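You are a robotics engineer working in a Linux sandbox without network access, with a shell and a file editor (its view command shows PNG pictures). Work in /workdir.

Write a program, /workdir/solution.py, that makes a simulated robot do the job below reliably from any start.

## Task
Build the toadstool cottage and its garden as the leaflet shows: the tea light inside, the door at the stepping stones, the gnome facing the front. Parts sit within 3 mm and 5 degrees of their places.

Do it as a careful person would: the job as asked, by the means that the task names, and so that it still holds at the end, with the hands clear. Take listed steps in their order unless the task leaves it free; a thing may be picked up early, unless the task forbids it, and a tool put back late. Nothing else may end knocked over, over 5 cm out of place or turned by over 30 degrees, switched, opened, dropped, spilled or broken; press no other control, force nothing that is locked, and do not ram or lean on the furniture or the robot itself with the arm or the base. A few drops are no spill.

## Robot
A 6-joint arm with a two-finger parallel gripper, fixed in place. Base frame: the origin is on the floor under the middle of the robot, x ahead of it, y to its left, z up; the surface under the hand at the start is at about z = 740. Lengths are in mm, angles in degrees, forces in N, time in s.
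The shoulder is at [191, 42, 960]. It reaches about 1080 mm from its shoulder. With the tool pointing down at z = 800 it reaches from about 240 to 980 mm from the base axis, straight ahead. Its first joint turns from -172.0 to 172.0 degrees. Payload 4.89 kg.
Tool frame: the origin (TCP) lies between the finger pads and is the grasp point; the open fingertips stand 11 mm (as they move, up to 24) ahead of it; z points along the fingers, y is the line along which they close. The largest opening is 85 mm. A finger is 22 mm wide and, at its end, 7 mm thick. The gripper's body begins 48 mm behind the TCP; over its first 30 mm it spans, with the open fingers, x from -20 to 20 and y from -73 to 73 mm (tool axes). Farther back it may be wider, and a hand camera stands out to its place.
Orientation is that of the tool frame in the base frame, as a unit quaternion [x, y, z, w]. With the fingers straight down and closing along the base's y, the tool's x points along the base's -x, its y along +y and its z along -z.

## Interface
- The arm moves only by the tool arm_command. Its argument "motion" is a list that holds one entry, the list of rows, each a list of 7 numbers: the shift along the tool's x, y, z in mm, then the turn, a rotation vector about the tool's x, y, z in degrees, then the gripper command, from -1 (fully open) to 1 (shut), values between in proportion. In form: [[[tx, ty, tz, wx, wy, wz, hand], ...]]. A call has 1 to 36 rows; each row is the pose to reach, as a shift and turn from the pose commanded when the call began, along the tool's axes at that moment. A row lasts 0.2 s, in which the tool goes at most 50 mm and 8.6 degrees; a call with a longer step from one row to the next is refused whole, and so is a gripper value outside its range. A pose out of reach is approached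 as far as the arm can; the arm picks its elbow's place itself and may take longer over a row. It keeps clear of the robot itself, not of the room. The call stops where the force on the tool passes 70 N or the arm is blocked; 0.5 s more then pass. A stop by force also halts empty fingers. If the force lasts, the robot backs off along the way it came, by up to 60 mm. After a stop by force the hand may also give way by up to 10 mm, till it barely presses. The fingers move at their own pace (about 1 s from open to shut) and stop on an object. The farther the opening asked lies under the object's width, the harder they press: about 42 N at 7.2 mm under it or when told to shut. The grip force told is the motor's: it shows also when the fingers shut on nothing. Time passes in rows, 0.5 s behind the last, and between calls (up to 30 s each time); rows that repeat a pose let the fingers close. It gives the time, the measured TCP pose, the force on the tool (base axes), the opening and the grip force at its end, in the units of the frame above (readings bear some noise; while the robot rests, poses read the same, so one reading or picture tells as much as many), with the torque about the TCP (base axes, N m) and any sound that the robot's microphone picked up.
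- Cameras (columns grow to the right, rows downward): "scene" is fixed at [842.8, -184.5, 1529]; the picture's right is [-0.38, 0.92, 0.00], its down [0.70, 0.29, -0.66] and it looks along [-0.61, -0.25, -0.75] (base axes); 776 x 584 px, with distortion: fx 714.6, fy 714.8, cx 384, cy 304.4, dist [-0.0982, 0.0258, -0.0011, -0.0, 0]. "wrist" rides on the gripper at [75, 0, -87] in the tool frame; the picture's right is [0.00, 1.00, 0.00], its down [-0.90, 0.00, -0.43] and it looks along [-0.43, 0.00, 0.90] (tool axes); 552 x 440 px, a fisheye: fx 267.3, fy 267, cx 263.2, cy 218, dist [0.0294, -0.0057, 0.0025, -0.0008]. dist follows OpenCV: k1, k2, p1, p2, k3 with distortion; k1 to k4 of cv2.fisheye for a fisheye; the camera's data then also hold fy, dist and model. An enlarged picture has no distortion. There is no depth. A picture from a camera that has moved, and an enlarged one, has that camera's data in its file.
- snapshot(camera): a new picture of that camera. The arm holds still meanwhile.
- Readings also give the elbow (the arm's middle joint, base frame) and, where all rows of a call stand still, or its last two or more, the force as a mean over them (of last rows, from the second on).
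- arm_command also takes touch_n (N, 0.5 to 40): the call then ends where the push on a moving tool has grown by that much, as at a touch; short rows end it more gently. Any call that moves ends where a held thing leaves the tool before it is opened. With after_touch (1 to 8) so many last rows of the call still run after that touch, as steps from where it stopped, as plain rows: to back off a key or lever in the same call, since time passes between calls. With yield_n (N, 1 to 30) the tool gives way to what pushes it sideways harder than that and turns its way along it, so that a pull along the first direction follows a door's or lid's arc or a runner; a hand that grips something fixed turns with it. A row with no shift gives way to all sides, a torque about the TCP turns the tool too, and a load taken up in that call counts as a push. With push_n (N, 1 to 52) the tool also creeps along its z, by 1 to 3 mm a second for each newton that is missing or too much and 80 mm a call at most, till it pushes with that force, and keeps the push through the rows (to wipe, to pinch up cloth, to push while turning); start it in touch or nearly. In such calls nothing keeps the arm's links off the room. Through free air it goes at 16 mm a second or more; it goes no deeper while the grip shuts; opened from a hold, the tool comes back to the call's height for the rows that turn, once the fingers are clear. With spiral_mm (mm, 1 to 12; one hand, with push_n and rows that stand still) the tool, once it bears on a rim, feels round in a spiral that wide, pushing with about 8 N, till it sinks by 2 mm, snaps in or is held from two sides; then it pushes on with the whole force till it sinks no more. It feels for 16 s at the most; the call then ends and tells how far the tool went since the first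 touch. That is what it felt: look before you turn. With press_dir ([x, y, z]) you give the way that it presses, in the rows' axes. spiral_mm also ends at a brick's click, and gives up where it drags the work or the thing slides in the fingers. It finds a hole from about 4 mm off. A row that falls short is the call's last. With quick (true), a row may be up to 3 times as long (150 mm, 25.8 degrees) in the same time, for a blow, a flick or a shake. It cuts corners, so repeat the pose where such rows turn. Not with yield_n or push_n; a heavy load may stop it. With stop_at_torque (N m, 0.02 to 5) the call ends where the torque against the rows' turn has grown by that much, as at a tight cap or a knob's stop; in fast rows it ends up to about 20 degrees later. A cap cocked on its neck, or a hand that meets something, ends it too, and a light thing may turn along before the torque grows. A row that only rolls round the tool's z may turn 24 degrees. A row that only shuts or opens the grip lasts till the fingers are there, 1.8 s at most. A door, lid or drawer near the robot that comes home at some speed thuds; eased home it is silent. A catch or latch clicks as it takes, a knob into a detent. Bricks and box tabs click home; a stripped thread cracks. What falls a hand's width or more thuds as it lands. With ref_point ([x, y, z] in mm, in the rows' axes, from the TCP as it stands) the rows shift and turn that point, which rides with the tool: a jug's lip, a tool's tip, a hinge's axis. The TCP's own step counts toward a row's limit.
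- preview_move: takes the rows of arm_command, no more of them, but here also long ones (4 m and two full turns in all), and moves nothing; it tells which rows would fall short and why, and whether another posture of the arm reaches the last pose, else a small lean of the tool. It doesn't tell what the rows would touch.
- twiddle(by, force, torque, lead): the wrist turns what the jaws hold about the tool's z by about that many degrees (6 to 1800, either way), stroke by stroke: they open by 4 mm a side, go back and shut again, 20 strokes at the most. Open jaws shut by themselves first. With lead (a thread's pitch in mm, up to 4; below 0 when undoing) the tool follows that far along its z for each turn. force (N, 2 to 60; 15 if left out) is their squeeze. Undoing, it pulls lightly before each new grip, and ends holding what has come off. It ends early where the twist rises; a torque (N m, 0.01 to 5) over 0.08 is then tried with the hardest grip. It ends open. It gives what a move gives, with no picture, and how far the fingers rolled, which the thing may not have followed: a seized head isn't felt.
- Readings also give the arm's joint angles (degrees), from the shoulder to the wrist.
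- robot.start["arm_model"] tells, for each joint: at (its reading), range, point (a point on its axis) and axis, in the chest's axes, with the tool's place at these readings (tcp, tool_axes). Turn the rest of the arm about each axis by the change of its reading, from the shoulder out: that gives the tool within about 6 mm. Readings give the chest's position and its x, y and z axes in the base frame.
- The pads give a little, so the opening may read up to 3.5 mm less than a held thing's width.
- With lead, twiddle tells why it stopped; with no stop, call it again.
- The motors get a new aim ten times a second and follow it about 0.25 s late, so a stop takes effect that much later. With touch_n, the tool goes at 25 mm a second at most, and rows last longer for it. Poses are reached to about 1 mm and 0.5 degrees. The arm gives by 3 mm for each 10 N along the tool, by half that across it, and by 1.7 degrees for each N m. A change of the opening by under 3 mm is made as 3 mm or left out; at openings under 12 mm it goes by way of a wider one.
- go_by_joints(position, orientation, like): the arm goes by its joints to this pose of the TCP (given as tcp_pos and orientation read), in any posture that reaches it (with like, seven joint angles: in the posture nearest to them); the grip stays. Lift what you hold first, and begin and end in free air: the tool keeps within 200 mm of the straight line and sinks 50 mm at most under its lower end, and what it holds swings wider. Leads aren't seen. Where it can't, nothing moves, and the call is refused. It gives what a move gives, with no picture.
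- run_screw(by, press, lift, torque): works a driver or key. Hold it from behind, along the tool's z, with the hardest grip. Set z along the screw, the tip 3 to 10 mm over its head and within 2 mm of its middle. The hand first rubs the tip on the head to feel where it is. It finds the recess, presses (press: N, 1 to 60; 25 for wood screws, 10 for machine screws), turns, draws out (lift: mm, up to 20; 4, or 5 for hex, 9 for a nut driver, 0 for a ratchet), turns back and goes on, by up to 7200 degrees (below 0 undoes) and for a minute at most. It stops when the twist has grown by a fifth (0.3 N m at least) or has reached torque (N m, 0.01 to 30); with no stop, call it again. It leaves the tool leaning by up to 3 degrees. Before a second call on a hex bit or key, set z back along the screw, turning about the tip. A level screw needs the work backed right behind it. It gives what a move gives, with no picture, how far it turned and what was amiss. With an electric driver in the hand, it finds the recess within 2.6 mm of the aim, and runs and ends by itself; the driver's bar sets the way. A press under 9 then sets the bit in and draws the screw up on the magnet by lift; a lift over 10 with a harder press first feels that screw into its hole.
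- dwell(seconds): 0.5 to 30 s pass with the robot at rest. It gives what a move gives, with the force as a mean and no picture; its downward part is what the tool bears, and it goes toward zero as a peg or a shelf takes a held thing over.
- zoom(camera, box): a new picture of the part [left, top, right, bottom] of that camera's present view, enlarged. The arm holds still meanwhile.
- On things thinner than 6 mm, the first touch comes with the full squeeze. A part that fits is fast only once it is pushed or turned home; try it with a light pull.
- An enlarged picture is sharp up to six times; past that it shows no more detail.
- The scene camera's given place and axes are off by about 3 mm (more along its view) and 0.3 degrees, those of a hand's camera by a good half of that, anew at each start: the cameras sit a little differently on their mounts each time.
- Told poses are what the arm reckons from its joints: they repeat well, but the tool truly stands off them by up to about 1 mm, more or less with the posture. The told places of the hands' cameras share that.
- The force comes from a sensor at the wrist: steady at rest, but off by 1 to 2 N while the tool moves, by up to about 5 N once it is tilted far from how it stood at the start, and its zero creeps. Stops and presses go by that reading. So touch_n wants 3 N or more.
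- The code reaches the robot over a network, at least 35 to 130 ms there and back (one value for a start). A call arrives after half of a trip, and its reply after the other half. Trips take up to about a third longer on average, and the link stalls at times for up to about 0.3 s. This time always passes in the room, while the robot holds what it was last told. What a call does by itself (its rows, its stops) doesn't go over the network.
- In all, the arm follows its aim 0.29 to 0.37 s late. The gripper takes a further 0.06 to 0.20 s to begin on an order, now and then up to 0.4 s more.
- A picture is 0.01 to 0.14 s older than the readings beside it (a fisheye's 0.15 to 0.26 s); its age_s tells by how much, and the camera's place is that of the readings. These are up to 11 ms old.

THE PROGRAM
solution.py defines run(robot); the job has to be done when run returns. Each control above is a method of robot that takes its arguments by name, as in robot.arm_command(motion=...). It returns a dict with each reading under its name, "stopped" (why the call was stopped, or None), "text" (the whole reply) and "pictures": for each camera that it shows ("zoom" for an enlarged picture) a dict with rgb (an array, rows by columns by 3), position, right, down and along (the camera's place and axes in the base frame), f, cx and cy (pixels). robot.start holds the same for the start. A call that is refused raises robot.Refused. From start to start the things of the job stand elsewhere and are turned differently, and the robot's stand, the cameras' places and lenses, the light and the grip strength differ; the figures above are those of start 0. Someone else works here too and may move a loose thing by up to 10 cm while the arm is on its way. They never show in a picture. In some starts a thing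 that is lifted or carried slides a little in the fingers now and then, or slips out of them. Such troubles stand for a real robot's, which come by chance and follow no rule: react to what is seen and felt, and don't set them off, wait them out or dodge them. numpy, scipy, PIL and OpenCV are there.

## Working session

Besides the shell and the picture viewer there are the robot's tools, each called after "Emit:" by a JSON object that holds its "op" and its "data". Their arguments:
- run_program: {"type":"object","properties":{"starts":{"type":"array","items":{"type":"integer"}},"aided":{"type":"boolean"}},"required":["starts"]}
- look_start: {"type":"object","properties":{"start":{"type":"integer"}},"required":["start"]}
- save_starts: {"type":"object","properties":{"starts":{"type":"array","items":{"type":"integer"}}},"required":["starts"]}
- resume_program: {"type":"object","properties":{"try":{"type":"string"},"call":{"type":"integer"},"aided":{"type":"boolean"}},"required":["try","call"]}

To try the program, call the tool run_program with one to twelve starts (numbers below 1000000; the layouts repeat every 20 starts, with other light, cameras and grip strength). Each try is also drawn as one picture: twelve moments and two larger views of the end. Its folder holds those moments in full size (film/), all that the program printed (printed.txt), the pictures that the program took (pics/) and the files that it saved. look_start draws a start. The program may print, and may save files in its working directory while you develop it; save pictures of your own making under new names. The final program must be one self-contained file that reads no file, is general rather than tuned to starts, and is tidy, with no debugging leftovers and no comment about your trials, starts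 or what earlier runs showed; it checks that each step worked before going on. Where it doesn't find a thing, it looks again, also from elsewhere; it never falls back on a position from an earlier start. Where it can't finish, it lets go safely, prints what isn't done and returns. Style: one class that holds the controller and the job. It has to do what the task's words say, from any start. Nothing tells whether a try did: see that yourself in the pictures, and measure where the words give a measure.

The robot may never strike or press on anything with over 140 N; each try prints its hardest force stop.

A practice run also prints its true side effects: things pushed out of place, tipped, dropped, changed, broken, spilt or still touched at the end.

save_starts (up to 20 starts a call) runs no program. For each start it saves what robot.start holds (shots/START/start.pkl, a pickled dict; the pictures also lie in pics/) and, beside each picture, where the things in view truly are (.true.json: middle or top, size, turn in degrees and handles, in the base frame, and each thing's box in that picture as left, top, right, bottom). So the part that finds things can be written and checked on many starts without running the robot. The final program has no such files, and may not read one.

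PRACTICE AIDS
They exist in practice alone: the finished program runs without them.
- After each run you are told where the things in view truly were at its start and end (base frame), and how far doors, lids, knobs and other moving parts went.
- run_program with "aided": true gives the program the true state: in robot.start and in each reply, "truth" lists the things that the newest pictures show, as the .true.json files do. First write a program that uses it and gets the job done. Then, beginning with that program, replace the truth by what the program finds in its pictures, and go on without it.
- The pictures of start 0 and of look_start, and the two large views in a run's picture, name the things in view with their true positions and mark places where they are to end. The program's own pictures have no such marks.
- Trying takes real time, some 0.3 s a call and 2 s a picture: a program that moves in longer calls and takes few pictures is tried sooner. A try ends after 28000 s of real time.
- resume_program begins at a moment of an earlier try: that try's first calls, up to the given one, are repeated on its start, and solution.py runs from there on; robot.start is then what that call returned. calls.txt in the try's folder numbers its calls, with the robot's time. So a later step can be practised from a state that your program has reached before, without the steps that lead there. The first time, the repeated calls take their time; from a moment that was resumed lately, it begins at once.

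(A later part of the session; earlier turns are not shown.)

```bash
cd /workdir; sed -n 391,763p src/e_builder.py
```

```text
        view, whole = self.screen([self.photograph(point, 105)], self.plate_shape)[0], self.assembly()
        view.others.append((self.held.piece.kind.shape, view.hand @ self.held.pose))
        sums = lambda T: slide(view, template(whole, T, view.camera[:3, 3], view.others, 400), np.zeros((1, 3)), 0.5)
        T = refine([view], whole, self.plate, (1, 1, 0, 0, 0, 0.4), reaches=(3, 2, 1.2, 0.7))
        edges, share = sums(T)[:2, 0]
        if share > 0.1 and edges < 0.25 * share:
            raise RuntimeError("the base plate is no longer where it was")
        if share > 0.1 and edges > 1.02 * sums(self.plate)[0, 0]:
            self.move_assembly(T)

    def find_plate_again(self):
        whole = self.assembly()
        points = apply(self.plate, [(-130, 40, 0), (30, 40, 0), (-50, 90, 0)])
        area = chart(self.survey(points), points, 220)
        T = self.plate
        if rating(self.screen(area.views, self.plate_shape), whole, T) < SEEN:
            found = self.candidates(area, Record(shape=whole, turns=1), [pose(z=T[2, 3])], 4, self.plate_shape)
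            if not found or found[0][0] < 0.3:
                raise RuntimeError("the base plate is not to be seen")
            T = pose(*found[0][1][:2, 3], T[2, 3], heading(found[0][1]))
        self.move_assembly(refine(area.views, whole, T, (2, 2, 0, 0, 0, 1), reaches=(3, 2, 1.2, 0.7)))

    def kit_points(self, spread=1.0):
        """Points round the base plate from which wide pictures show the whole kit."""
        spots = [(260, 10), (260, 200), (90, 200), (-80, 200), (-240, 190), (-240, 20), (-80, 30), (90, 30)]
        return apply(self.plate, [(spread * u - 50, spread * v, -10) for u, v in spots])

    def find_kit(self):
        """Finds the board, the racks and the pieces, as far as they show in one survey."""
        area = chart(self.survey(self.kit_points()), self.kit_points(), 180)
        for rack in make_racks(self.kinds):
            T = self.find_fixture(area, rack, self.floor)
            if T is not None:
                self.fixtures.append((rack.bare, T))
                self.slots += [(name, T @ slot) for name, slot in rack.slots]
        middle = raised(self.plate, -PLATE_THICKNESS)
        self.board = self.find_square(area.views, make_board(), [middle, middle @ pose(yaw=90)])
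        for name, T in self.slots:
            piece = next(p for p in self.pieces if p.kind.name == name and p.at is None)
            if rating(self.screen(showing(area.views, piece.kind.shape, T)), piece.kind.shape, T) > 0.4:
                piece.at = T
        for kind in self.kinds.values():
            for piece in self.pieces:
                if piece.kind is kind and piece.at is None:
                    found = self.whereabouts(piece, area)
                    piece.at = found[0] if found else None

    def favour_board(self, area):
        """Makes finds in the chart count the less, the farther they lie off the board."""
        local = apply(inverse(self.board), np.dstack([area.ground, area.wanted]))[..., :2]
        area.wanted = np.interp((np.abs(local) - BOARD_HALF).max(-1), (30, 100), (1, 0.5))

    def whereabouts(self, piece, area):
        """Where the piece may be in a chart, the likeliest pose first."""
        kind = piece.kind
        self.favour_board(area)
        found = self.candidates(area, kind, [pose(z=self.floor)], 3, piece)
        for rests, levels in (([np.eye(4), *kind.lying], (-BOARD_THICKNESS, 0, 15)), (kind.leaning, (0, 15))):
            if max((merit for merit, _ in found), default=0) < 0.6:
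                rests = [raised(T, self.floor + level) for T in rests for level in levels]
                found += self.candidates(area, kind, rests, 10, piece)
        return [T for merit, T in sorted(found, key=lambda item: -item[0]) if merit > 0.3]

    def fit(self, piece, views, T, reach):
        """The piece's pose near T, and how well it suits the views."""
        kind, shape = piece.kind, piece.kind.shape
        self.screen(views, piece)
        if reach:
            T = best_near(views, shape, [T], grid(reach, 1.0), 0.7)[1]
            if kind.turns == 1 or kind.turns and lean(T) > 10:
                turned = [T @ pose(yaw=a) for a in range(0, 360 // kind.turns, 15)]
                T = best_near(views, shape, turned, grid(1, 1), 0.5, 250, 5 if kind.turns == 1 else 1)[1]
        spin = 6 * bool(kind.turns)
        free = refine(views, shape, T, (2, 2, 2.5, 3, 3, spin), T @ pose(*shape.middle), (3, 2, 1.2, 0.7))
        choices = [(rating(views, shape, free), free)]
        eye = views[0].camera[:3, 3]
        for near in (T, free):
            for level in self.levels_near(near) if lean(near) < 12 else ():
                sight = apply(near, shape.middle) - eye
                middle = eye + sight * (level + shape.middle[2] - eye[2]) / sight[2]
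                upright = pose(*middle[:2], level, heading(near)) @ pose(*-shape.middle[:2])
                upright = refine(views, shape, upright, (1.5, 1.5, 0, 0, 0, spin), reaches=(2, 1.2, 0.6))
                choices.append((rating(views, shape, upright) + (0.05 if len(views) > 1 else 0.12), upright))
        T = max(choices, key=lambda choice: choice[0])[1]
        return T, rating(views, shape, T)

    def confirm(self, piece, T, reach=8):
        """Looks closely for the piece near T; if it is there, notes its pose and gives the views."""
        views, merit = [], 0
        for _ in range(3 if piece.kind.turns == 1 or lean(T) > 10 else 2):
            view = self.look_closely(piece, T, views)
            if view is None:
                break
            views.append(view)
            T, merit = self.fit(piece, views, T, reach if len(views) == 1 else min(reach, 3))
            if merit < 0.15:
                break
        piece.at = T if merit > SEEN else None
        return views if merit > SEEN else None

    def guesses(self, piece, place):
        """Yields poses to look for the piece at: where it was, near there, where it belongs, then anywhere."""
        def round_about(points):
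            return self.whereabouts(piece, chart(self.survey(points), points, 160))[:3]

        if piece.at is not None:
            piece.last = piece.at
            yield piece.at
        if piece.last is not None:
            yield from round_about([(*piece.last[:2, 3] + d, self.floor) for d in CORNERS * 45])
            yield place
        for spread in (1.0, 1.4, 0.8):
            yield from round_about(self.kit_points(spread))

    def locate(self, piece, place):
        """Makes sure where the piece is, searching for it if need be.  Gives the close views of it."""
        for T in self.guesses(piece, place):
            views = self.confirm(piece, T)
            if views:
                return views
        raise RuntimeError(f"the {piece.kind.name} is not to be found")

    # ---- handling pieces

    def plan(self, piece, start, places):
        """The best grip with which the piece can be taken at the start and set down at one of the places, or None."""
        kind, others = piece.kind, self.obstacles(piece)
        floors = {id(T): self.level_under(apply(T, kind.shape.middle)) for T in (start, *places)}
        known = {}

        def room(hand, T, grip, lifts):
            key = (grip.opening, *(hand[:3].round(2).ravel() + 0.0))
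            if key not in known:
                known[key] = clearance(others, apply(T, kind.shape.cloud), floors[id(T)], hand, grip, lifts)
            return known[key]

        plans = []
        for grip in grips(kind, start, floors[id(start)]):
            if len(plans) > 5 and grip.cost > sorted(plan.cost for plan in plans)[5]:
                break
            hand = start @ grip.hand
            ends = [T for T in places if lean(T @ grip.hand) <= STEEPEST]
            first = room(hand, start, grip, (0, 20, 45)) if ends else 0
            if first < 1.5:
                continue
            cost = grip.cost + 0.7 * max(0, 6 - first) + abs(wrist_turn(hand)) / 200 + lean(hand) / 40
            cost += 6 * sum(distance(hand, T) < 10 and angle_between(hand, T) < 20 for T in piece.missed)
            swings = [abs(wrist_turn(T @ grip.hand) - wrist_turn(hand)) for T in ends]
            for swing, T in sorted(zip(swings, ends), key=lambda item: item[0]):
                second = room(T @ grip.hand, T, grip, (0, 20, 45, 80))
                if second > 1.5:
                    plans.append(Record(cost=cost + 0.7 * max(0, 6 - second) + swing / 200, grip=grip, place=T))
                if second > 6:
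                    break
        for plan in sorted(plans, key=lambda plan: plan.cost)[:40]:
            hand, end = start @ plan.grip.hand, plan.place @ plan.grip.hand
            if self.in_reach(self.hand, raised(end, 90), end, raised(end, 90)) and self.route(raised(hand, 55), hand):
                return plan
        return None

    def pick(self, piece, grip, views):
        kind = piece.kind
        self.opening = OPEN
        self.travel(raised(piece.at @ grip.hand, 55))
        self.follow([self.hand])
        view = self.photograph(apply(piece.at, kind.shape.middle), kind.shape.radius + 10)
        T, _ = self.fit(piece, [*views, view], piece.at, 0)
        if rating([view], kind.shape, T) < 0.8 * SEEN:
            raise RuntimeError(f"the {kind.name} is no longer where it was")
        if not kind.turns:
            T = T @ pose(yaw=heading(inverse(T) @ piece.at))
        piece.at = T
        hand = T @ grip.hand
        self.set_fingers(grip.opening)
        above = apply(T, kind.shape.cloud)[:, 2].max() - lowest(hand_boxes(grip.opening), hand)
        self.move(raised(hand, min(55, above + 8)))
        piece.missed.append(hand)
        touched = not self.feel_down(hand[2, 3] + 1, 5, (hand[2, 3],))
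        if touched and self.hand[2, 3] > hand[2, 3] + 2.5:
            self.move(raised(hand, 55))
            raise RuntimeError(f"the fingers met something at the {kind.name}")
        if not touched:
            self.settle(hand)
        in_hand = inverse(self.hand) @ T
        width = self.close_fingers(kind)
        if not grip.width * (0.35 if kind.soft else 1) - 3.5 < width < grip.width + 3.5:
            self.set_fingers(grip.opening)
            self.move(raised(hand, 55))
            raise RuntimeError(f"the fingers did not close on the {kind.name}")
        piece.missed.pop()
        in_hand[1, 3] -= apply(in_hand, grip.at)[1]
        self.held = Record(piece=piece, grip=grip, width=width, origin=T, first=in_hand, pose=in_hand)
        piece.at = None
        self.held.view = self.look_at_held()
        self.move(raised(self.hand, 24))

    def close_fingers(self, kind):
        """Shuts the fingers, lets a soft piece finish giving way, and tells the opening."""
        self.set_fingers(0.0)
        if kind.soft:
            self.note(self.robot.dwell(seconds=2))
        return self.reading["width"]

    def look_at_held(self):
        shape = self.held.piece.kind.shape
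        self.follow([self.hand])
        return self.screen([self.photograph(apply(self.hand @ self.held.first, shape.middle), min(shape.radius + 6, 60))])[0]

    def track(self):
        """Looks whether the held piece has slid in the fingers; gives the picture."""
        held, view = self.held, self.look_at_held()
        now = slip(held.view, view, held.piece.kind.shape, held.first)
        if now is not None:
            held.pose = now
        return view

    def hover(self, place, depth):
        """Brings the held piece over a place and measures how it sits between the fingers."""
        held = self.held
        self.travel(raised(place @ inverse(held.pose), depth + 28))
        view = self.track()
        if not held.piece.kind.soft:
            T = view.hand @ held.pose
            pivot = view.hand @ pose(*apply(held.pose, held.grip.at))
            change = inverse(T) @ refine([view], held.piece.kind.shape, T, (0, 1, 0, 1, 0, 0), pivot, (2, 1.5, 1, 0.6))
            held.first, held.pose = held.first @ change, held.pose @ change

    def height_over(self, place):
        return (self.hand @ self.held.pose - place)[2, 3]

    def insert(self, place, depth, rings):
        """Lowers the held piece that deep into its place, feeling for the opening if need be; tells if it went in."""
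        if not self.feel_down(self.hand[2, 3] - self.height_over(place) + depth + 6, 4):
            self.track()
        for offset in search_pattern(0.8, rings):
            goal = shifted(place @ inverse(self.held.pose), offset)
            seat = goal[2, 3]
            self.settle(raised(goal, max(depth + 4, self.hand[2, 3] - seat)))
            for force, highest in ((4, depth), (8, depth - 2), (14, 0)):
                self.feel_down(seat - 3, force, (seat + depth, seat))
                if not 1.2 < self.height_over(place) < highest:
                    break
            felt = self.height_over(place)
            if felt > 1.2:
                self.track()
            if self.height_over(place) < min(2.5, depth / 2):
                return True
            self.move(raised(self.hand, max(2, depth + 4 - min(felt, self.height_over(place)))))
        return False

    def release(self):
        held, self.held = self.held, None
        held.piece.at = self.hand @ held.pose
        self.set_fingers(held.grip.opening)
        self.move(raised(self.hand, 55))

    def set_down(self, place):
        """Puts the held piece down off the base plate: at the place if it goes there, else on a free spot."""
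        held = self.held
        foot = apply(place, held.piece.kind.shape.cloud)[:, 2].min()
        spots = [shifted(place, spot[:3, 3] - (*place[:2, 3], foot)) for spot in self.free_spots(held.piece)]
        for T in (place, *spots):
            if self.route(raised(T @ inverse(held.pose), PEG + 28), T @ inverse(held.pose)):
                in_slot = any(distance(slot, T) < 3 for _, slot in self.slots)
                self.hover(T, PEG)
                if self.insert(T, PEG, 2 * in_slot) or T is not place:
                    break
        else:
            self.feel_down(self.floor, 4)
        self.release()

    def detour(self, piece, goals):
        """A plan that takes the piece to where it can be gripped anew, or None.

        It is stood up if possible, turned much like a goal; else it is laid down where there is room.
        """
        kind, others, spots = piece.kind, self.bodies(piece), self.free_spots(piece)
        slots = [T for name, T in self.slots if name == kind.slot and all(distance(T, U) > 8 for _, U in others)]
        yaws = range(0, 360, 360 // kind.turns if kind.slot and kind.turns > 1 else 30)
        stands = [T @ pose(yaw=yaw) for T in (slots if kind.slot else spots) for yaw in yaws]
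        stands = [T for T in stands if max(deviation(kind, T, piece.at)) > 20]
        for least, most in ((0, 35), (35, 95), (95, 181)):
            plan = self.plan(piece, piece.at, [T for T in stands if least <= deviation(kind, T, goals[0])[1] < most])
            if plan:
                return plan
        rest = nearest_rest(kind, piece.at)
        for spot, yaw in itertools.product(spots, range(0, 360, 45)):
            place = spot @ pose(yaw=yaw) @ rest
            if self.plan(piece, place, [*goals, *stands]):
                plan = self.plan(piece, piece.at, [place])
                if plan:
                    return plan
        return None

    def withdraw(self):
        """Lets go of what is held and takes the hand well away from the work."""
        try:
            if self.held:
                self.set_down(self.held.origin)
            self.opening = OPEN
            point = self.hand[:3, 3] if self.plate is None else apply(self.plate, (-50, 130, 230))
            self.travel(pose(*point, neutral_yaw(point)))
        except (RuntimeError, self.robot.Refused) as trouble:
            print("While withdrawing:", trouble)

    # ---- the steps

    def place_of(self, step):
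        """Where the step's piece belongs, given how the pieces that bear it really stand."""
        place = self.plate @ step.place
        if step.hosts:
            top = (0, 0, step.hosts[0].piece.kind.shape.cloud[:, 2].max())
            real = np.array([apply(host.piece.at, top) for host in step.hosts]) @ [1, 1j, 0]
            drawn = np.array([apply(self.plate @ host.place, top) for host in step.hosts]) @ [1, 1j, 0]
            shift = np.mean(real - drawn)
            turn = np.angle(np.sum((real - real.mean()) * np.conj(drawn - drawn.mean())), deg=True)
            place = shifted(place @ pose(yaw=turn), (shift.real, shift.imag, 0))
        return place

    def sits(self, piece, place):
        """Whether the piece stands at the place; the smoke puff may be turned on its round peg."""
        shift, turn = deviation(piece.kind, piece.at, place)
        return shift < 2.5 and lean(piece.at) < 4 and (turn < 3.2 or piece.kind.name == "smoke puff")

    def place(self, piece, step):
        """One attempt at a step; tells whether the piece is seen in its place afterward."""
        views = self.locate(piece, self.place_of(step))
        place = self.place_of(step)
        if self.sits(piece, place):
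            return True
        goals = alike(piece.kind, place)
        direct = self.plan(piece, piece.at, goals)
        plan = direct or self.detour(piece, goals)
        if plan is None:
            raise RuntimeError(f"there is no room to grip the {step.name}")
        self.pick(piece, plan.grip, views)
        if not direct:
            self.set_down(plan.place)
            return False
        self.hover(plan.place, step.depth)
        self.plate_in_doubt = True
        self.watch_plate(apply(self.plate, (*step.place[:2, 3], 0)))
        place = self.place_of(step) @ inverse(place) @ plan.place
        if not self.insert(place, step.depth, 2):
            raise RuntimeError(f"the {step.name} does not go in")
        self.release()
        if not (self.confirm(piece, place, 0) and self.sits(piece, place)):
            piece.last = place
            raise RuntimeError(f"the {step.name} does not sit right")
        self.plate_in_doubt = False
        return True

    def carry_out(self, step):
        built = self.built()
        piece = min((p for p in self.pieces if p.kind.name == step.name and all(p is not q for q in built)),
                    key=lambda p: np.inf if p.at is None else distance(p.at, self.plate))
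        for _ in range(TRIES):
            try:
                if self.held:
                    self.set_down(self.held.origin)
                if self.plate_in_doubt:
                    self.find_plate_again()
                    self.plate_in_doubt = False
                if self.place(piece, step):
                    step.piece = piece
                    return
            except RuntimeError as trouble:
                print(f"Trying again: {trouble}.")
        raise RuntimeError(f"the {step.name} could not be put in place")


def run(robot):
    CottageBuilder(robot).run()
```

```bash
cd /workdir; cat src/z_dev.py x_drop.py lg.sh reg.py ov.py calls.py st.py; ls runs; ls runs/021* | head -30
```

```text
# ---- development wrapper
import warnings; warnings.filterwarnings('ignore', 'Gimbal')
import json, time as _time, traceback as _tb
np.set_printoptions(precision=2, suppress=True, linewidth=200)
LOG = [None]
def log(*a): print(*a, file=LOG[0], flush=True)
def fmt(T):
    if T is None: return 'None'
    y, p, r = Rotation.from_matrix(T[:3, :3]).as_euler('ZYX', degrees=True)
    return '(%.1f %.1f %.1f|%.1f %.1f %.1f)' % (*T[:3, 3], y, p, r)
def js(o): return o.tolist() if hasattr(o, 'tolist') else str(o)
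class Rec:
    def __init__(s, robot):
        s.r = robot; s.start = robot.start; s.Refused = robot.Refused; s.n = 0; s.truth = []; s.zooms = 0; s.tn = -9
        s.f = open('replies.txt', 'w') if getattr(robot, 'replay', 0) != 1 else None
        s.ev = open('events.txt', 'w') if getattr(robot, 'replay', 0) != 1 else None
        s.save('start', {}, robot.start)
    def save(s, name, kw, r):
        if r.get('truth') and r.get('pictures'): s.truth = r['truth']; s.tn = s.n
        if name == 'zoom': s.zooms += 1
        if s.f:
            r = dict(r); r['pictures'] = {k: {a: b for a, b in p.items() if a != 'rgb'} for k, p in (r.get('pictures') or {}).items()}
            if name != 'preview_move': r['text'] = r.get('text', '')[-150:]
            if name != 'zoom': r.pop('truth', None)
            if 'motion' in kw: kw = dict(kw, motion=[len(kw['motion'][0]), np.round(kw['motion'][0][-1], 2)])
            s.f.write(json.dumps([name, kw, r], default=js) + '\n'); s.f.flush()
    def __getattr__(s, name):
        def f(**kw):
            s.n += 1
            r = getattr(s.r, name)(**kw); s.save(name, kw, r); return r
        return f
class Dev(CottageBuilder):
    def say(s, *a): log('%4d %5.0f' % (s.robot.n, s.reading['time_s']), *a)
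    def dump(s, ev, **k):
        if s.robot.ev:
            k.update(ev=ev, n=s.robot.n, mount=s.mount, told_offset=s.told_offset, mount_error=s.mount_error, cast=s.cast, plate=s.plate, pieces=[(p.kind.name, p.at) for p in s.pieces], board=s.board)
            s.robot.ev.write(json.dumps(k, default=js) + '\n'); s.robot.ev.flush()
    def photograph(s, *a, **k):
        v = super().photograph(*a, **k); v.index = s.robot.zooms - 1; v.width = s.reading['width']; return v
    def true(s, name, T):
        if T is None or s.robot.tn < s.robot.n - 2: return ''
        c = apply(T, s.kinds[name].shape.middle)
        L = [t for t in s.robot.truth if all(w in t['name'] for w in name.split()) and 'centre' in t]
        if not L: return ''
        t = min(L, key=lambda t: np.linalg.norm(t['centre'] - c))
        return 'TRUE d=%s yaw %.0f tilt %s' % (np.round(np.array(t['centre']) - c, 1), wrap(t['yaw'] + 180), t['tilt'])
    def follow(s, path, **o):
        r = super().follow(path, **o)
        if not r: s.say('   stop', o.get('touch_n'), 'to z %.1f' % path[-1][2, 3], 'at', s.reading['tcp_pos'], s.reading['ft_force'], s.reading['width'], '' if 'touch_n' in o else (s.reading['stopped'] or '')[:80])
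        return r
    def fit(s, piece, views, T, reach):
        U, m = super().fit(piece, views, T, reach)
        s.dump('fit', kind=piece.kind.name, views=[(v.index, v.width) for v in views], start=T, reach=reach, result=U, merit=m)
        s.say('  fit', piece.kind.name, [v.index for v in views], fmt(U), '%.2f' % m, 'moved', (U - T)[:3, 3], s.true(piece.kind.name, U)); return U, m
    def candidates(s, area, thing, rests, count, piece=None):
        t = _time.time(); f = super().candidates(area, thing, rests, count, piece)
        s.say('  cand', getattr(thing, 'name', '%.0f' % thing.shape.radius), '%.1fs' % (_time.time() - t), ' '.join('%.2f%s' % (m, fmt(T)) for m, T in f[:2])); return f
    def plan(s, piece, start, places):
        t = _time.time(); p = super().plan(piece, start, places)
        if p or start is piece.at and len(places) > 1: s.say('  plan', '' if start is piece.at else 'ahead', '%.1fs' % (_time.time() - t), *(('cost %.1f' % p.cost, 'grip', fmt(p.grip.hand), p.grip.opening, 'hand', fmt(p.place @ p.grip.hand)) if p else ('NONE',))); return p
    def track(s):
        h=s.held; old=h.pose; v=super().track(); k=h.piece.kind
        s.dump('held', kind=k.name, views=[(h.view.index, h.view.width), (v.index, v.width)], start=h.first, result=h.pose, at=h.grip.at)
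        d=inverse(h.first) @ h.pose
        if h.pose is old or distance(d, np.eye(4)) > .5: s.say('  SLID', [h.view.index, v.index], 'NONE' if h.pose is old else fmt(d))
        return v
    def hover(s, place, depth):
        old=s.held.first; super().hover(place, depth); k=s.held.piece.kind
        s.say('  hover', [s.robot.zooms-1], s.reading['width'], fmt(inverse(old) @ s.held.first), s.true(k.name, s.hand @ s.held.pose))
    def watch_plate(s, p):
        old=s.plate.copy(); s.dump('watch', kind='plate', views=[(s.robot.zooms, s.reading['width'])], held=(s.held.piece.kind.name, s.held.pose), built=[(q.kind.name, q.at) for q in s.built()]); super().watch_plate(p)
        if distance(old, s.plate) > 0: s.say('  plate moved', (s.plate @ inverse(old) @ np.r_[p, 1])[:2] - p[:2], fmt(s.plate))
    def find_plate_again(s):
        super().find_plate_again(); s.say('  plate again', fmt(s.plate))
    def set_fingers(s, o):
        old = s.opening; super().set_fingers(o)
        if o < old - 1 and o < 21: s.say('   fingers', o, s.reading['width'])
    def insert(s, place, depth, rings):
        n = s.robot.zooms; r = super().insert(place, depth, rings); s.say('  seated' if r else '  NOT IN', 'tries', s.robot.zooms - n, fmt(inverse(place) @ s.hand @ s.held.pose)); return r
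    def find_square(s, views, shape, g):
        n = len(s.fixtures); T = super().find_square(views, shape, g); s.say('  square', len(s.fixtures) - n, fmt(inverse(g[0]) @ s.fixtures[-1][1])); return T
    def calibrate(s):
        super().calibrate(); s.say('plate', fmt(s.plate), 'mount', fmt(s.mount_error), s.mount[:3, 3], s.told_offset, s.cast)
    def find_kit(s):
        super().find_kit(); s.say('unseen', [p.kind.name for p in s.pieces if p.at is None])
    def carry_out(s, step):
        if ONLY and step.name not in ONLY:
            s.ghosts = getattr(s, 'ghosts', []) + [apply(s.plate @ step.place, s.kinds[step.name].shape.cloud)] * GHOSTS; return
        s.say('STEP', step.name, 'cpu %.0f' % _time.process_time()); super().carry_out(step)
        AFTER(s, step)
    def obstacles(s, but=None): return np.vstack([super().obstacles(but), *getattr(s, 'ghosts', [])])
ONLY = (); GHOSTS = 1
def AFTER(s, step): pass
_print = print
def print(*a, **k):
    _print(*a, **k)
    if 'file' not in k and LOG[0]: _print('!!!', *a, file=LOG[0], flush=True)
def run(robot):
    LOG[0] = LOG[0] or open('log.txt', 'w')
    try: Dev(Rec(robot)).run()
    except Exception: log(_tb.format_exc()); raise
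DROP=('post','tea light','window wall','door wall','ceiling frame','roof','smoke puff','fir trunk','large fir tier','middle fir tier','top fir tier','fence','gnome')
CHANCE=0.6
_hover=Dev.hover; _carry=Dev.carry_out
def hover(s,place,depth):
    if getattr(s,'armed',0):
        s.armed=0; r=s.rng
        way=s.route(raised(place@inverse(s.held.pose),depth+28))
        if way:
            if r.random()<0.65: s.move(raised(s.hand,r.uniform(0.05,1)*(way[0][2,3]-s.hand[2,3])))
            else:
                s.move(way[0]); P=between(s.hand,way[1],10); s.move(P[r.integers(len(P))])
            s.say('DROP',s.held.piece.kind.name,fmt(s.hand@s.held.pose))
            s.opening=s.held.grip.width+4; CottageBuilder.follow(s,[s.hand]*4); s.opening=0.0; s.follow([s.hand]*3); s.follow([s.hand]*3)
    _hover(s,place,depth)
def carry_out(s,step):
    if not hasattr(s,'rng'): s.rng=np.random.default_rng(int(abs(s.mount_error[0,3])*1e4))
    if any(h.piece is None for h in step.hosts): return
    s.armed=step.name in DROP and s.rng.random()<CHANCE
    try: _carry(s,step)
    except RuntimeError as e:
        print('GAVE UP',step.name)
        if s.held: s.set_down(s.held.origin)
        p=s.current; s.pieces=[q for q in s.pieces if q is not p]
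        if p.at is not None: s.ghosts=getattr(s,'ghosts',[])+[apply(p.at,p.kind.shape.cloud)]
def place(s,piece,step): s.current=piece; return CottageBuilder.place(s,piece,step)
Dev.hover=hover; Dev.carry_out=carry_out; Dev.place=place
#!/bin/sh
# compact log: lg.sh run
grep -v "   fingers\|  cand" runs/$1/log.txt | sed 's/ moved \[[^]]*\]//; s/TRUE //; s/ \+/ /g' | cut -c1-${2:-140}
"""reg.py kindfilter runs...: re-run logged 'fit' events with the present source; errors against truth"""
from rp import *
exec(source('e'))
import warnings; warnings.filterwarnings('ignore')
PS=body(plate_solids()); BOARD=make_board(); STEPS=make_steps(); RACKS=make_racks(K)
def builder(e):
    b=object.__new__(CottageBuilder); b.kinds=K; b.steps=STEPS; b.plate=A(e['plate']); b.plate_shape=PS
    b.fixtures=[(BOARD,b.plate@pose(-52,-20,-19)),(PS,b.plate)]
    b.pieces=[Record(kind=K[n],at=None if T is None else A(T)) for n,T in e['pieces']]
    b.slots=[]
    for r,(u,v,yaw) in zip(RACKS,((92.2,218.9,0),(142.2,140.4,0),(173.2,-4.1,0),(-278,174,0))):
        T=b.plate@pose(u,v,-19,yaw); b.fixtures.append((r.bare,T)); b.slots+=[(n,T@S) for n,S in r.slots]
    return b
def truth_of(zt,idx,name,T):
    c=apply(T,K[name].shape.middle)
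    L=[t for t in zt[idx] or [] if all(w in t['name'] for w in name.split()) and 'centre' in t]
    return min(L,key=lambda t:np.linalg.norm(t['centre']-c)) if L else None
if __name__=='__main__':
    stats={}
    for run in sys.argv[2:]:
        zt=[r.get('truth') for n,k,r in replies(run) if n=='zoom']
        for e in events(run):
            if e['ev']!='fit' or not re.search(sys.argv[1],e['kind']): continue
            b=builder(e); T0=A(e['start']); name=e['kind']
            near=[p for p in b.pieces if p.kind.name==name]
            piece=min(near,key=lambda p:30 if p.at is None else distance(p.at,T0))
            vs=[getview(run,e,i,w) for i,w in e['views']]
            t=truth_of(zt,e['views'][-1][0],name,T0)
            if t and e['reach']==0 and lean(T0)<10 and np.linalg.norm(t['centre']-apply(T0,K[name].shape.middle))<8: T0=pose(*T0[:2,3],t['foot_top_z'][0]-.3,heading(T0))
            T,m=b.fit(piece,vs,T0,e['reach'])
            d=t['centre']-apply(T,K[name].shape.middle) if t else np.zeros(3)
            placed=distance(T0,b.plate@pose(-60,0,30))<135 and T0[2,3]>b.plate[2,3]-15
            if np.linalg.norm(d)<20: stats.setdefault((name,placed,len(vs)),[]).append((m,*d,lean(T)))
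            if np.abs(d).max()>2 or m<.5 or lean(T)>2: print('  ',run,name,[i for i,w in e['views']],fmt(T),'%.2f (was %.2f)'%(m,e['merit']),d.round(1))
    for k,v in sorted(stats.items()):
        v=A(v); print(k,len(v),'merit min %.2f med %.2f'%(v[:,0].min(),np.median(v[:,0])),'d',np.median(v[:,1:4],0).round(1),v[:,1:4].std(0).round(1))
"""ov.py run idx idx ...: overlays of the last event that uses each picture"""
from rp import *
def find(run,i):
    out=None
    for e in events(run):
        for idx,w in e.get('views',[]):
            if idx==i and (out is None or e['views'][-1][0]==i): out=(e,w)
    return out
ims=[]; run=None; size=300
for a in sys.argv[1:]:
    if '_' in a: run=a; continue
    if a[0]=='s': size=int(a[1:]); continue
    plain=a[-1]=='p'; i=int(a.rstrip('p')); f=find(run,i)
    e,w=f if f else (events(run)[0],85)
    v=getview(run,e,i,w); items=[]
    if f and not plain:
        T=A(e['result']); T=v.hand@T if e['ev']=='held' else T
        items=[(K[e['kind']].shape,T)]
    ims.append(overlay(v,items,size))
sheet(ims,min(len(ims),1200//size))
import json,sys,numpy as np
run,a,b=sys.argv[1],int(sys.argv[2]),int(sys.argv[3])
for i,l in enumerate(open(f'runs/{run}/replies.txt')):
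    if a<=i<=b:
        n,kw,r=json.loads(l)
        if n=='preview_move':
            if len(sys.argv)>4: print(i,'preview',r['text'][:150])
        elif n=='zoom': print(i,'zoom')
        else:
            m=kw.get('motion',[0,[]]); print(i,n[:3],m[0],np.round(m[1],1).tolist(),kw.get('touch_n',''),r['tcp_pos'],r['ft_force'],r['width'],r['gripper_force'],(r['stopped'] or '')[:60])
import sys,glob,re,collections
T=collections.defaultdict(list); H=collections.defaultdict(list)
for d in sorted(sum((glob.glob(f'runs/{p}_start*') for p in sys.argv[1:]),[])):
    try: L=open(d+'/log.txt').read().splitlines()
    except Exception: continue
    step=None; stops=[]
    for l in L:
        if 'STEP' in l: step=re.search(r'STEP (.*) cpu',l).group(1)
        if 'hover' in l: stops=[]
        m=re.search(r'stop (\d+) ',l)
        if m: stops.append(m.group(1))
        m=re.search(r'(seated|NOT IN) tries (\d+)',l)
        if m: T[step].append(m.group(2)+('!' if m.group(1)!='seated' else '')+('' if len(stops)<2 or m.group(2)!='1' else "'"*(len(stops)-1)))
for k,v in T.items(): print(k,' '.join(v))
002_start1
003_start0
004_start0
005_start0
006_start0
007_start1
008_start1
009_start0
009_start10
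009_start11
009_start12
009_start14
009_start15
009_start17
009_start19
009_start2
009_start3
009_start5
009_start8
010_start18
011_start0
012_start0
013_start0
013_start1
014_start0
015_start0
015_start2
015_start3
015_start4
016_start1
016_start2
016_start3
016_start4
016_start5
016_start6
016_start7
016_start8
017_start11
017_start4
018_start4
019_start11
019_start4
019_start6
020_start0
020_start1
020_start10
020_start2
020_start4
020_start5
020_start6
020_start7
020_start8
020_start9
021_start0
021_start12
021_start13
021_start19
021_start4
021_start9
runs/021_start0:
calls.txt
events.txt
film
film.png
log.txt
pics
printed.txt
replies.txt
solution.py

runs/021_start12:
calls.txt
events.txt
film
film.png
log.txt
pics
printed.txt
replies.txt
solution.py

runs/021_start13:
calls.txt
events.txt
film
film.png
log.txt
pics
printed.txt
```

```bash
cd /workdir; ./lg.sh 021_start0 170 | head -70
```

```text
 6 7 square 1 (-47.8 62.2 0.0|0.1 0.0 0.0)
 10 16 stop 3 to z 777.8 at [242.2, -562.3, 789.9] [-0.1, -0.5, 0.8] 0.0 
 47 44 plate (322.1 -564.7 765.8|0.2 0.0 0.0) mount (0.2 0.1 0.3|0.2 -0.0 -0.2) [-75.13 0.02 87.14] [ 0.92 1.5 -0.7 ] [-0.03 -0.01 4.33]
 97 75 square 1 (-52.3 -14.9 0.0|0.0 0.0 0.0)
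 97 75 unseen []
 97 75 STEP post cpu 25
 103 97 fit post [15] (389.7 -424.8 749.8|0.6 0.0 0.0) 0.73 d=[-0.7 -0.2 0.7] yaw 0 tilt 0
 109 102 fit post [15, 16] (389.5 -424.5 749.8|0.5 0.0 0.0) 0.77 d=[-0.5 -0.5 0.7] yaw 0 tilt 0
 111 102 plan 1.9s cost 0.4 grip (0.0 0.0 69.9|0.0 0.0 0.0) 32 hand (360.2 -602.6 823.7|0.2 0.0 0.0)
 116 109 fit post [15, 16, 17] (389.5 -424.4 749.8|0.2 0.0 0.0) 0.75 d=[-0.5 -0.6 0.7] yaw 0 tilt 0
 126 124 DROP post (390.0 -424.3 791.5|0.2 -0.2 -0.5)
!!! Trying again: the post slipped in the fingers.
 156 165 fit post [23] (386.4 -427.5 745.2|-0.8 12.3 -0.8) 0.44 d=[-6.6 2. 6.3] yaw 0 tilt 0
 161 170 fit post [23, 24] (385.5 -426.8 742.2|16.9 9.8 0.9) 0.51 d=[-3.8 0.3 8.9] yaw 0 tilt 0
 167 175 fit post [23, 24, 25] (390.7 -425.5 746.8|16.2 0.0 0.0) 0.57 d=[-1.7 0.5 3.7] yaw 0 tilt 0
 169 175 plan 1.1s cost 0.5 grip (0.0 0.0 69.9|0.0 0.0 0.0) 32 hand (360.2 -602.6 823.7|0.2 0.0 0.0)
 175 186 fit post [23, 24, 25, 26] (390.0 -424.3 749.8|11.5 0.0 0.0) 0.55 d=[-1. -0.7 0.7] yaw 0 tilt 0
 186 204 stop None to z 911.9 at [365.9, -604.9, 919.9] [0.4, -0.3, 0.1] 18.0 
 190 207 SLID [27, 28] (-0.0 -0.0 -1.4|-0.0 0.0 0.0)
 190 207 hover [28] 18.0 (-0.0 0.8 0.0|0.0 0.0 0.4) d=[-0.5 -0.1 2.2] yaw 0 tilt 2
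!!! Trying again: the base plate is no longer where it was.
 198 213 SLID [27, 30] (0.0 -0.0 -1.4|-0.0 0.0 -0.0)
 198 213 hover [30] 18.0 (0.0 -0.3 0.0|-0.0 -0.0 -0.3) d=[-0.3 -0.6 2.3] yaw 11 tilt 2
 205 226 seated tries 0 (-0.4 -0.3 -2.8|0.2 0.0 -0.1)
!!! Trying again: the base plate is not to be seen.
!!! Trying again: the base plate is not to be seen.
!!! Trying again: the base plate is not to be seen.
!!! Trying again: the base plate is not to be seen.
!!! Trying again: the base plate is not to be seen.
!!! Trying again: the base plate is not to be seen.
!!! GAVE UP post
 299 304 STEP post cpu 75
!!! Trying again: the base plate is not to be seen.
!!! Trying again: the base plate is not to be seen.
!!! Trying again: the base plate is not to be seen.
!!! Trying again: the base plate is not to be seen.
!!! Trying again: the base plate is not to be seen.
!!! Trying again: the base plate is not to be seen.
!!! Trying again: the base plate is not to be seen.
!!! Trying again: the base plate is not to be seen.
!!! GAVE UP post
 420 405 STEP post cpu 108
!!! Trying again: the base plate is not to be seen.
!!! Trying again: the base plate is not to be seen.
!!! Trying again: the base plate is not to be seen.
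!!! Trying again: the base plate is not to be seen.
!!! Trying again: the base plate is not to be seen.
!!! Trying again: the base plate is not to be seen.
!!! Trying again: the base plate is not to be seen.
!!! Trying again: the base plate is not to be seen.
!!! GAVE UP post
 540 500 STEP post cpu 138
!!! Trying again: the base plate is not to be seen.
!!! Trying again: the base plate is not to be seen.
!!! Trying again: the base plate is not to be seen.
!!! Trying again: the base plate is not to be seen.
!!! Trying again: the base plate is not to be seen.
!!! Trying again: the base plate is not to be seen.
!!! Trying again: the base plate is not to be seen.
!!! Trying again: the base plate is not to be seen.
!!! GAVE UP post
 660 598 STEP tea light cpu 169
!!! Trying again: the base plate is not to be seen.
!!! Trying again: the base plate is not to be seen.
!!! Trying again: the base plate is not to be seen.
!!! Trying again: the base plate is not to be seen.
 735 660 plate again (291.3 -738.3 765.8|-6.7 0.0 0.0)
 741 668 fit tea light [136] (333.9 -427.1 746.8|0.0 0.0 0.0) 0.17 d=[ -24.9 -200.9 5.5] yaw -10 tilt 1
 747 673 fit tea light [136, 137] (335.0 -427.0 746.8|0.0 0.0 0.0) 0.14 d=[ -26. -201. 5.5] yaw -10 tilt 1
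 774 693 fit tea light [142] (309.1 -629.3 746.8|0.0 0.0 0.0) 0.86 d=[-0.1 1.3 5.5] yaw -10 tilt 1
```

View /workdir/runs/021_start0/film.png

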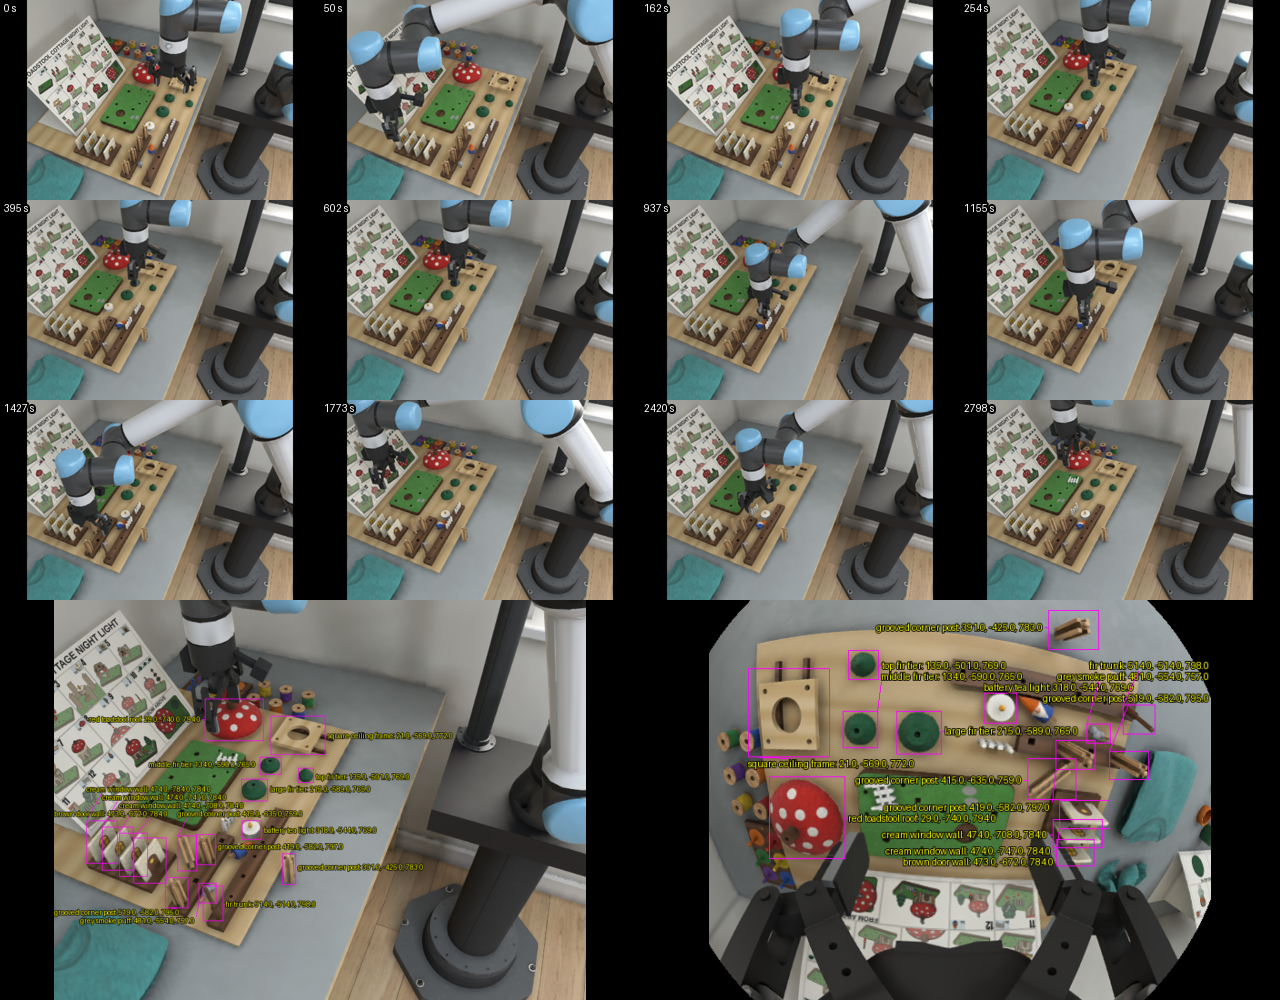

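```bash
cd /workdir; python calls.py 021_start0 175 207; python ov.py 021_start0 s300 25p 26p 27p 28p 29p 30p 31p 32p
```

```text
175 zoom
176 arm 3 [0.0, 0.0, 0.0, -0.0, -0.0, 0.0, 0.2]  [390.1, -425.3, 871.5] [0.4, -0.6, -0.5] 32.5 0.1 
177 arm 1 [-0.2, 1.0, 3.8, -0.1, 0.1, 4.9, 0.2]  [389.5, -423.7, 868.1] [0.0, -0.5, -0.2] 32.5 0.1 
178 arm 18 [-0.3, 0.2, 47.4, -0.0, 0.0, -0.0, 0.2] 5 [389.9, -423.9, 820.7] [0.3, -0.1, 0.4] 32.5 0.0 
179 arm 1 [-0.0, -0.4, 1.0, -0.2, -0.4, -0.2, 0.2]  [389.9, -424.2, 819.8] [0.0, -0.6, -0.2] 32.5 0.1 
180 arm 3 [-0.0, -0.0, 0.0, -0.0, -0.0, -0.0, 1.0]  [389.9, -424.5, 820.0] [0.8, -1.3, 0.4] 18.8 41.8 
181 arm 1 [-0.0, 0.0, 0.0, 0.0, 0.0, -0.0, 1.0]  [389.9, -424.5, 820.0] [0.7, -1.6, 0.3] 18.5 41.6 
182 zoom
183 arm 1 [-0.1, -0.1, -24.0, -0.0, 0.0, -0.0, 1.0]  [388.5, -423.8, 840.4] [-3.2, -2.4, -18.1] 18.5 41.4 
185 arm 3 [0.1, 0.4, -71.5, 0.0, 0.0, 0.0, 1.0]  [388.5, -422.9, 911.1] [-2.7, -1.9, -20.1] 18.8 41.9 
186 arm 7 [59.8, -171.7, -5.5, 1.8, -0.5, 9.8, 1.0]  [365.9, -604.9, 919.9] [0.4, -0.3, 0.1] 18.0 41.8 
187 arm 1 [5.8, 2.7, 7.9, -1.4, 0.5, 1.5, 1.0]  [360.1, -601.8, 912.2] [0.6, -0.7, 0.2] 18.0 41.6 
188 arm 2 [0.2, -0.5, 48.4, -0.2, 0.1, -0.1, 1.0]  [360.4, -602.5, 863.7] [0.0, -0.2, 0.1] 18.0 41.4 
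189 arm 1 [-0.0, 0.0, 0.0, 0.0, 0.0, -0.0, 1.0]  [360.4, -602.3, 863.7] [0.2, -0.1, 0.2] 18.0 42.0 
190 zoom
191 zoom
194 arm 2 [-0.3, -0.2, -49.7, -0.0, 0.0, -0.0, 1.0]  [360.5, -602.7, 913.4] [0.4, -0.5, -0.5] 18.0 41.8 
195 arm 7 [-30.9, 177.9, -0.2, 0.4, -0.0, -11.2, 1.0]  [390.5, -425.0, 913.0] [0.4, -0.6, 0.3] 18.0 42.1 
196 arm 2 [0.5, 0.8, 51.8, 0.2, -0.1, -0.3, 1.0]  [390.3, -424.7, 861.5] [-0.2, -0.7, 0.2] 18.0 41.9 
197 arm 1 [0.0, 0.0, 0.0, -0.0, 0.0, 0.0, 1.0]  [390.3, -424.7, 861.6] [-0.4, -0.8, 0.5] 18.0 41.9 
198 zoom
199 arm 8 [0.1, 0.1, 22.4, -0.0, 0.0, 0.0, 1.0] 4 [390.7, -425.0, 839.4] [0.0, -0.9, 0.1] 18.0 41.9 
200 arm 1 [0.6, 0.5, -0.0, -0.1, -0.0, 0.2, 1.0]  [389.1, -424.3, 839.2] [0.2, -0.6, 0.7] 18.0 41.7 
201 arm 2 [-0.6, -0.4, -0.1, -0.0, 0.0, 0.0, 1.0]  [389.2, -424.3, 839.2] [0.3, -0.7, 0.3] 18.0 41.6 
202 arm 2 [-0.5, -0.4, -0.1, -0.0, 0.0, 0.0, 1.0]  [390.5, -424.6, 839.4] [-0.1, -0.5, -0.1] 18.0 42.0 
203 arm 2 [0.4, 0.0, -0.0, -0.0, 0.0, 0.0, 1.0]  [390.5, -424.6, 839.4] [-0.1, -0.3, -0.2] 18.0 41.5 
204 arm 2 [0.4, 0.0, -0.0, -0.0, 0.0, 0.0, 1.0]  [389.7, -425.3, 839.4] [0.3, -0.3, -0.2] 18.0 41.9 
205 arm 18 [0.1, 0.1, 21.2, -0.0, 0.0, 0.0, 1.0] 4 [389.7, -424.9, 818.4] [0.3, -0.9, 0.6] 18.0 41.9 
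206 arm 3 [0.0, 0.0, -0.0, -0.0, 0.0, 0.0, 0.2]  [389.7, -424.8, 818.4] [0.3, -0.8, 0.2] 32.0 0.0 
207 arm 2 [-0.2, -0.4, -55.0, -0.0, -0.0, 0.0, 0.2]  [389.8, -425.4, 873.4] [0.0, -0.7, -0.4] 32.0 0.1 
```

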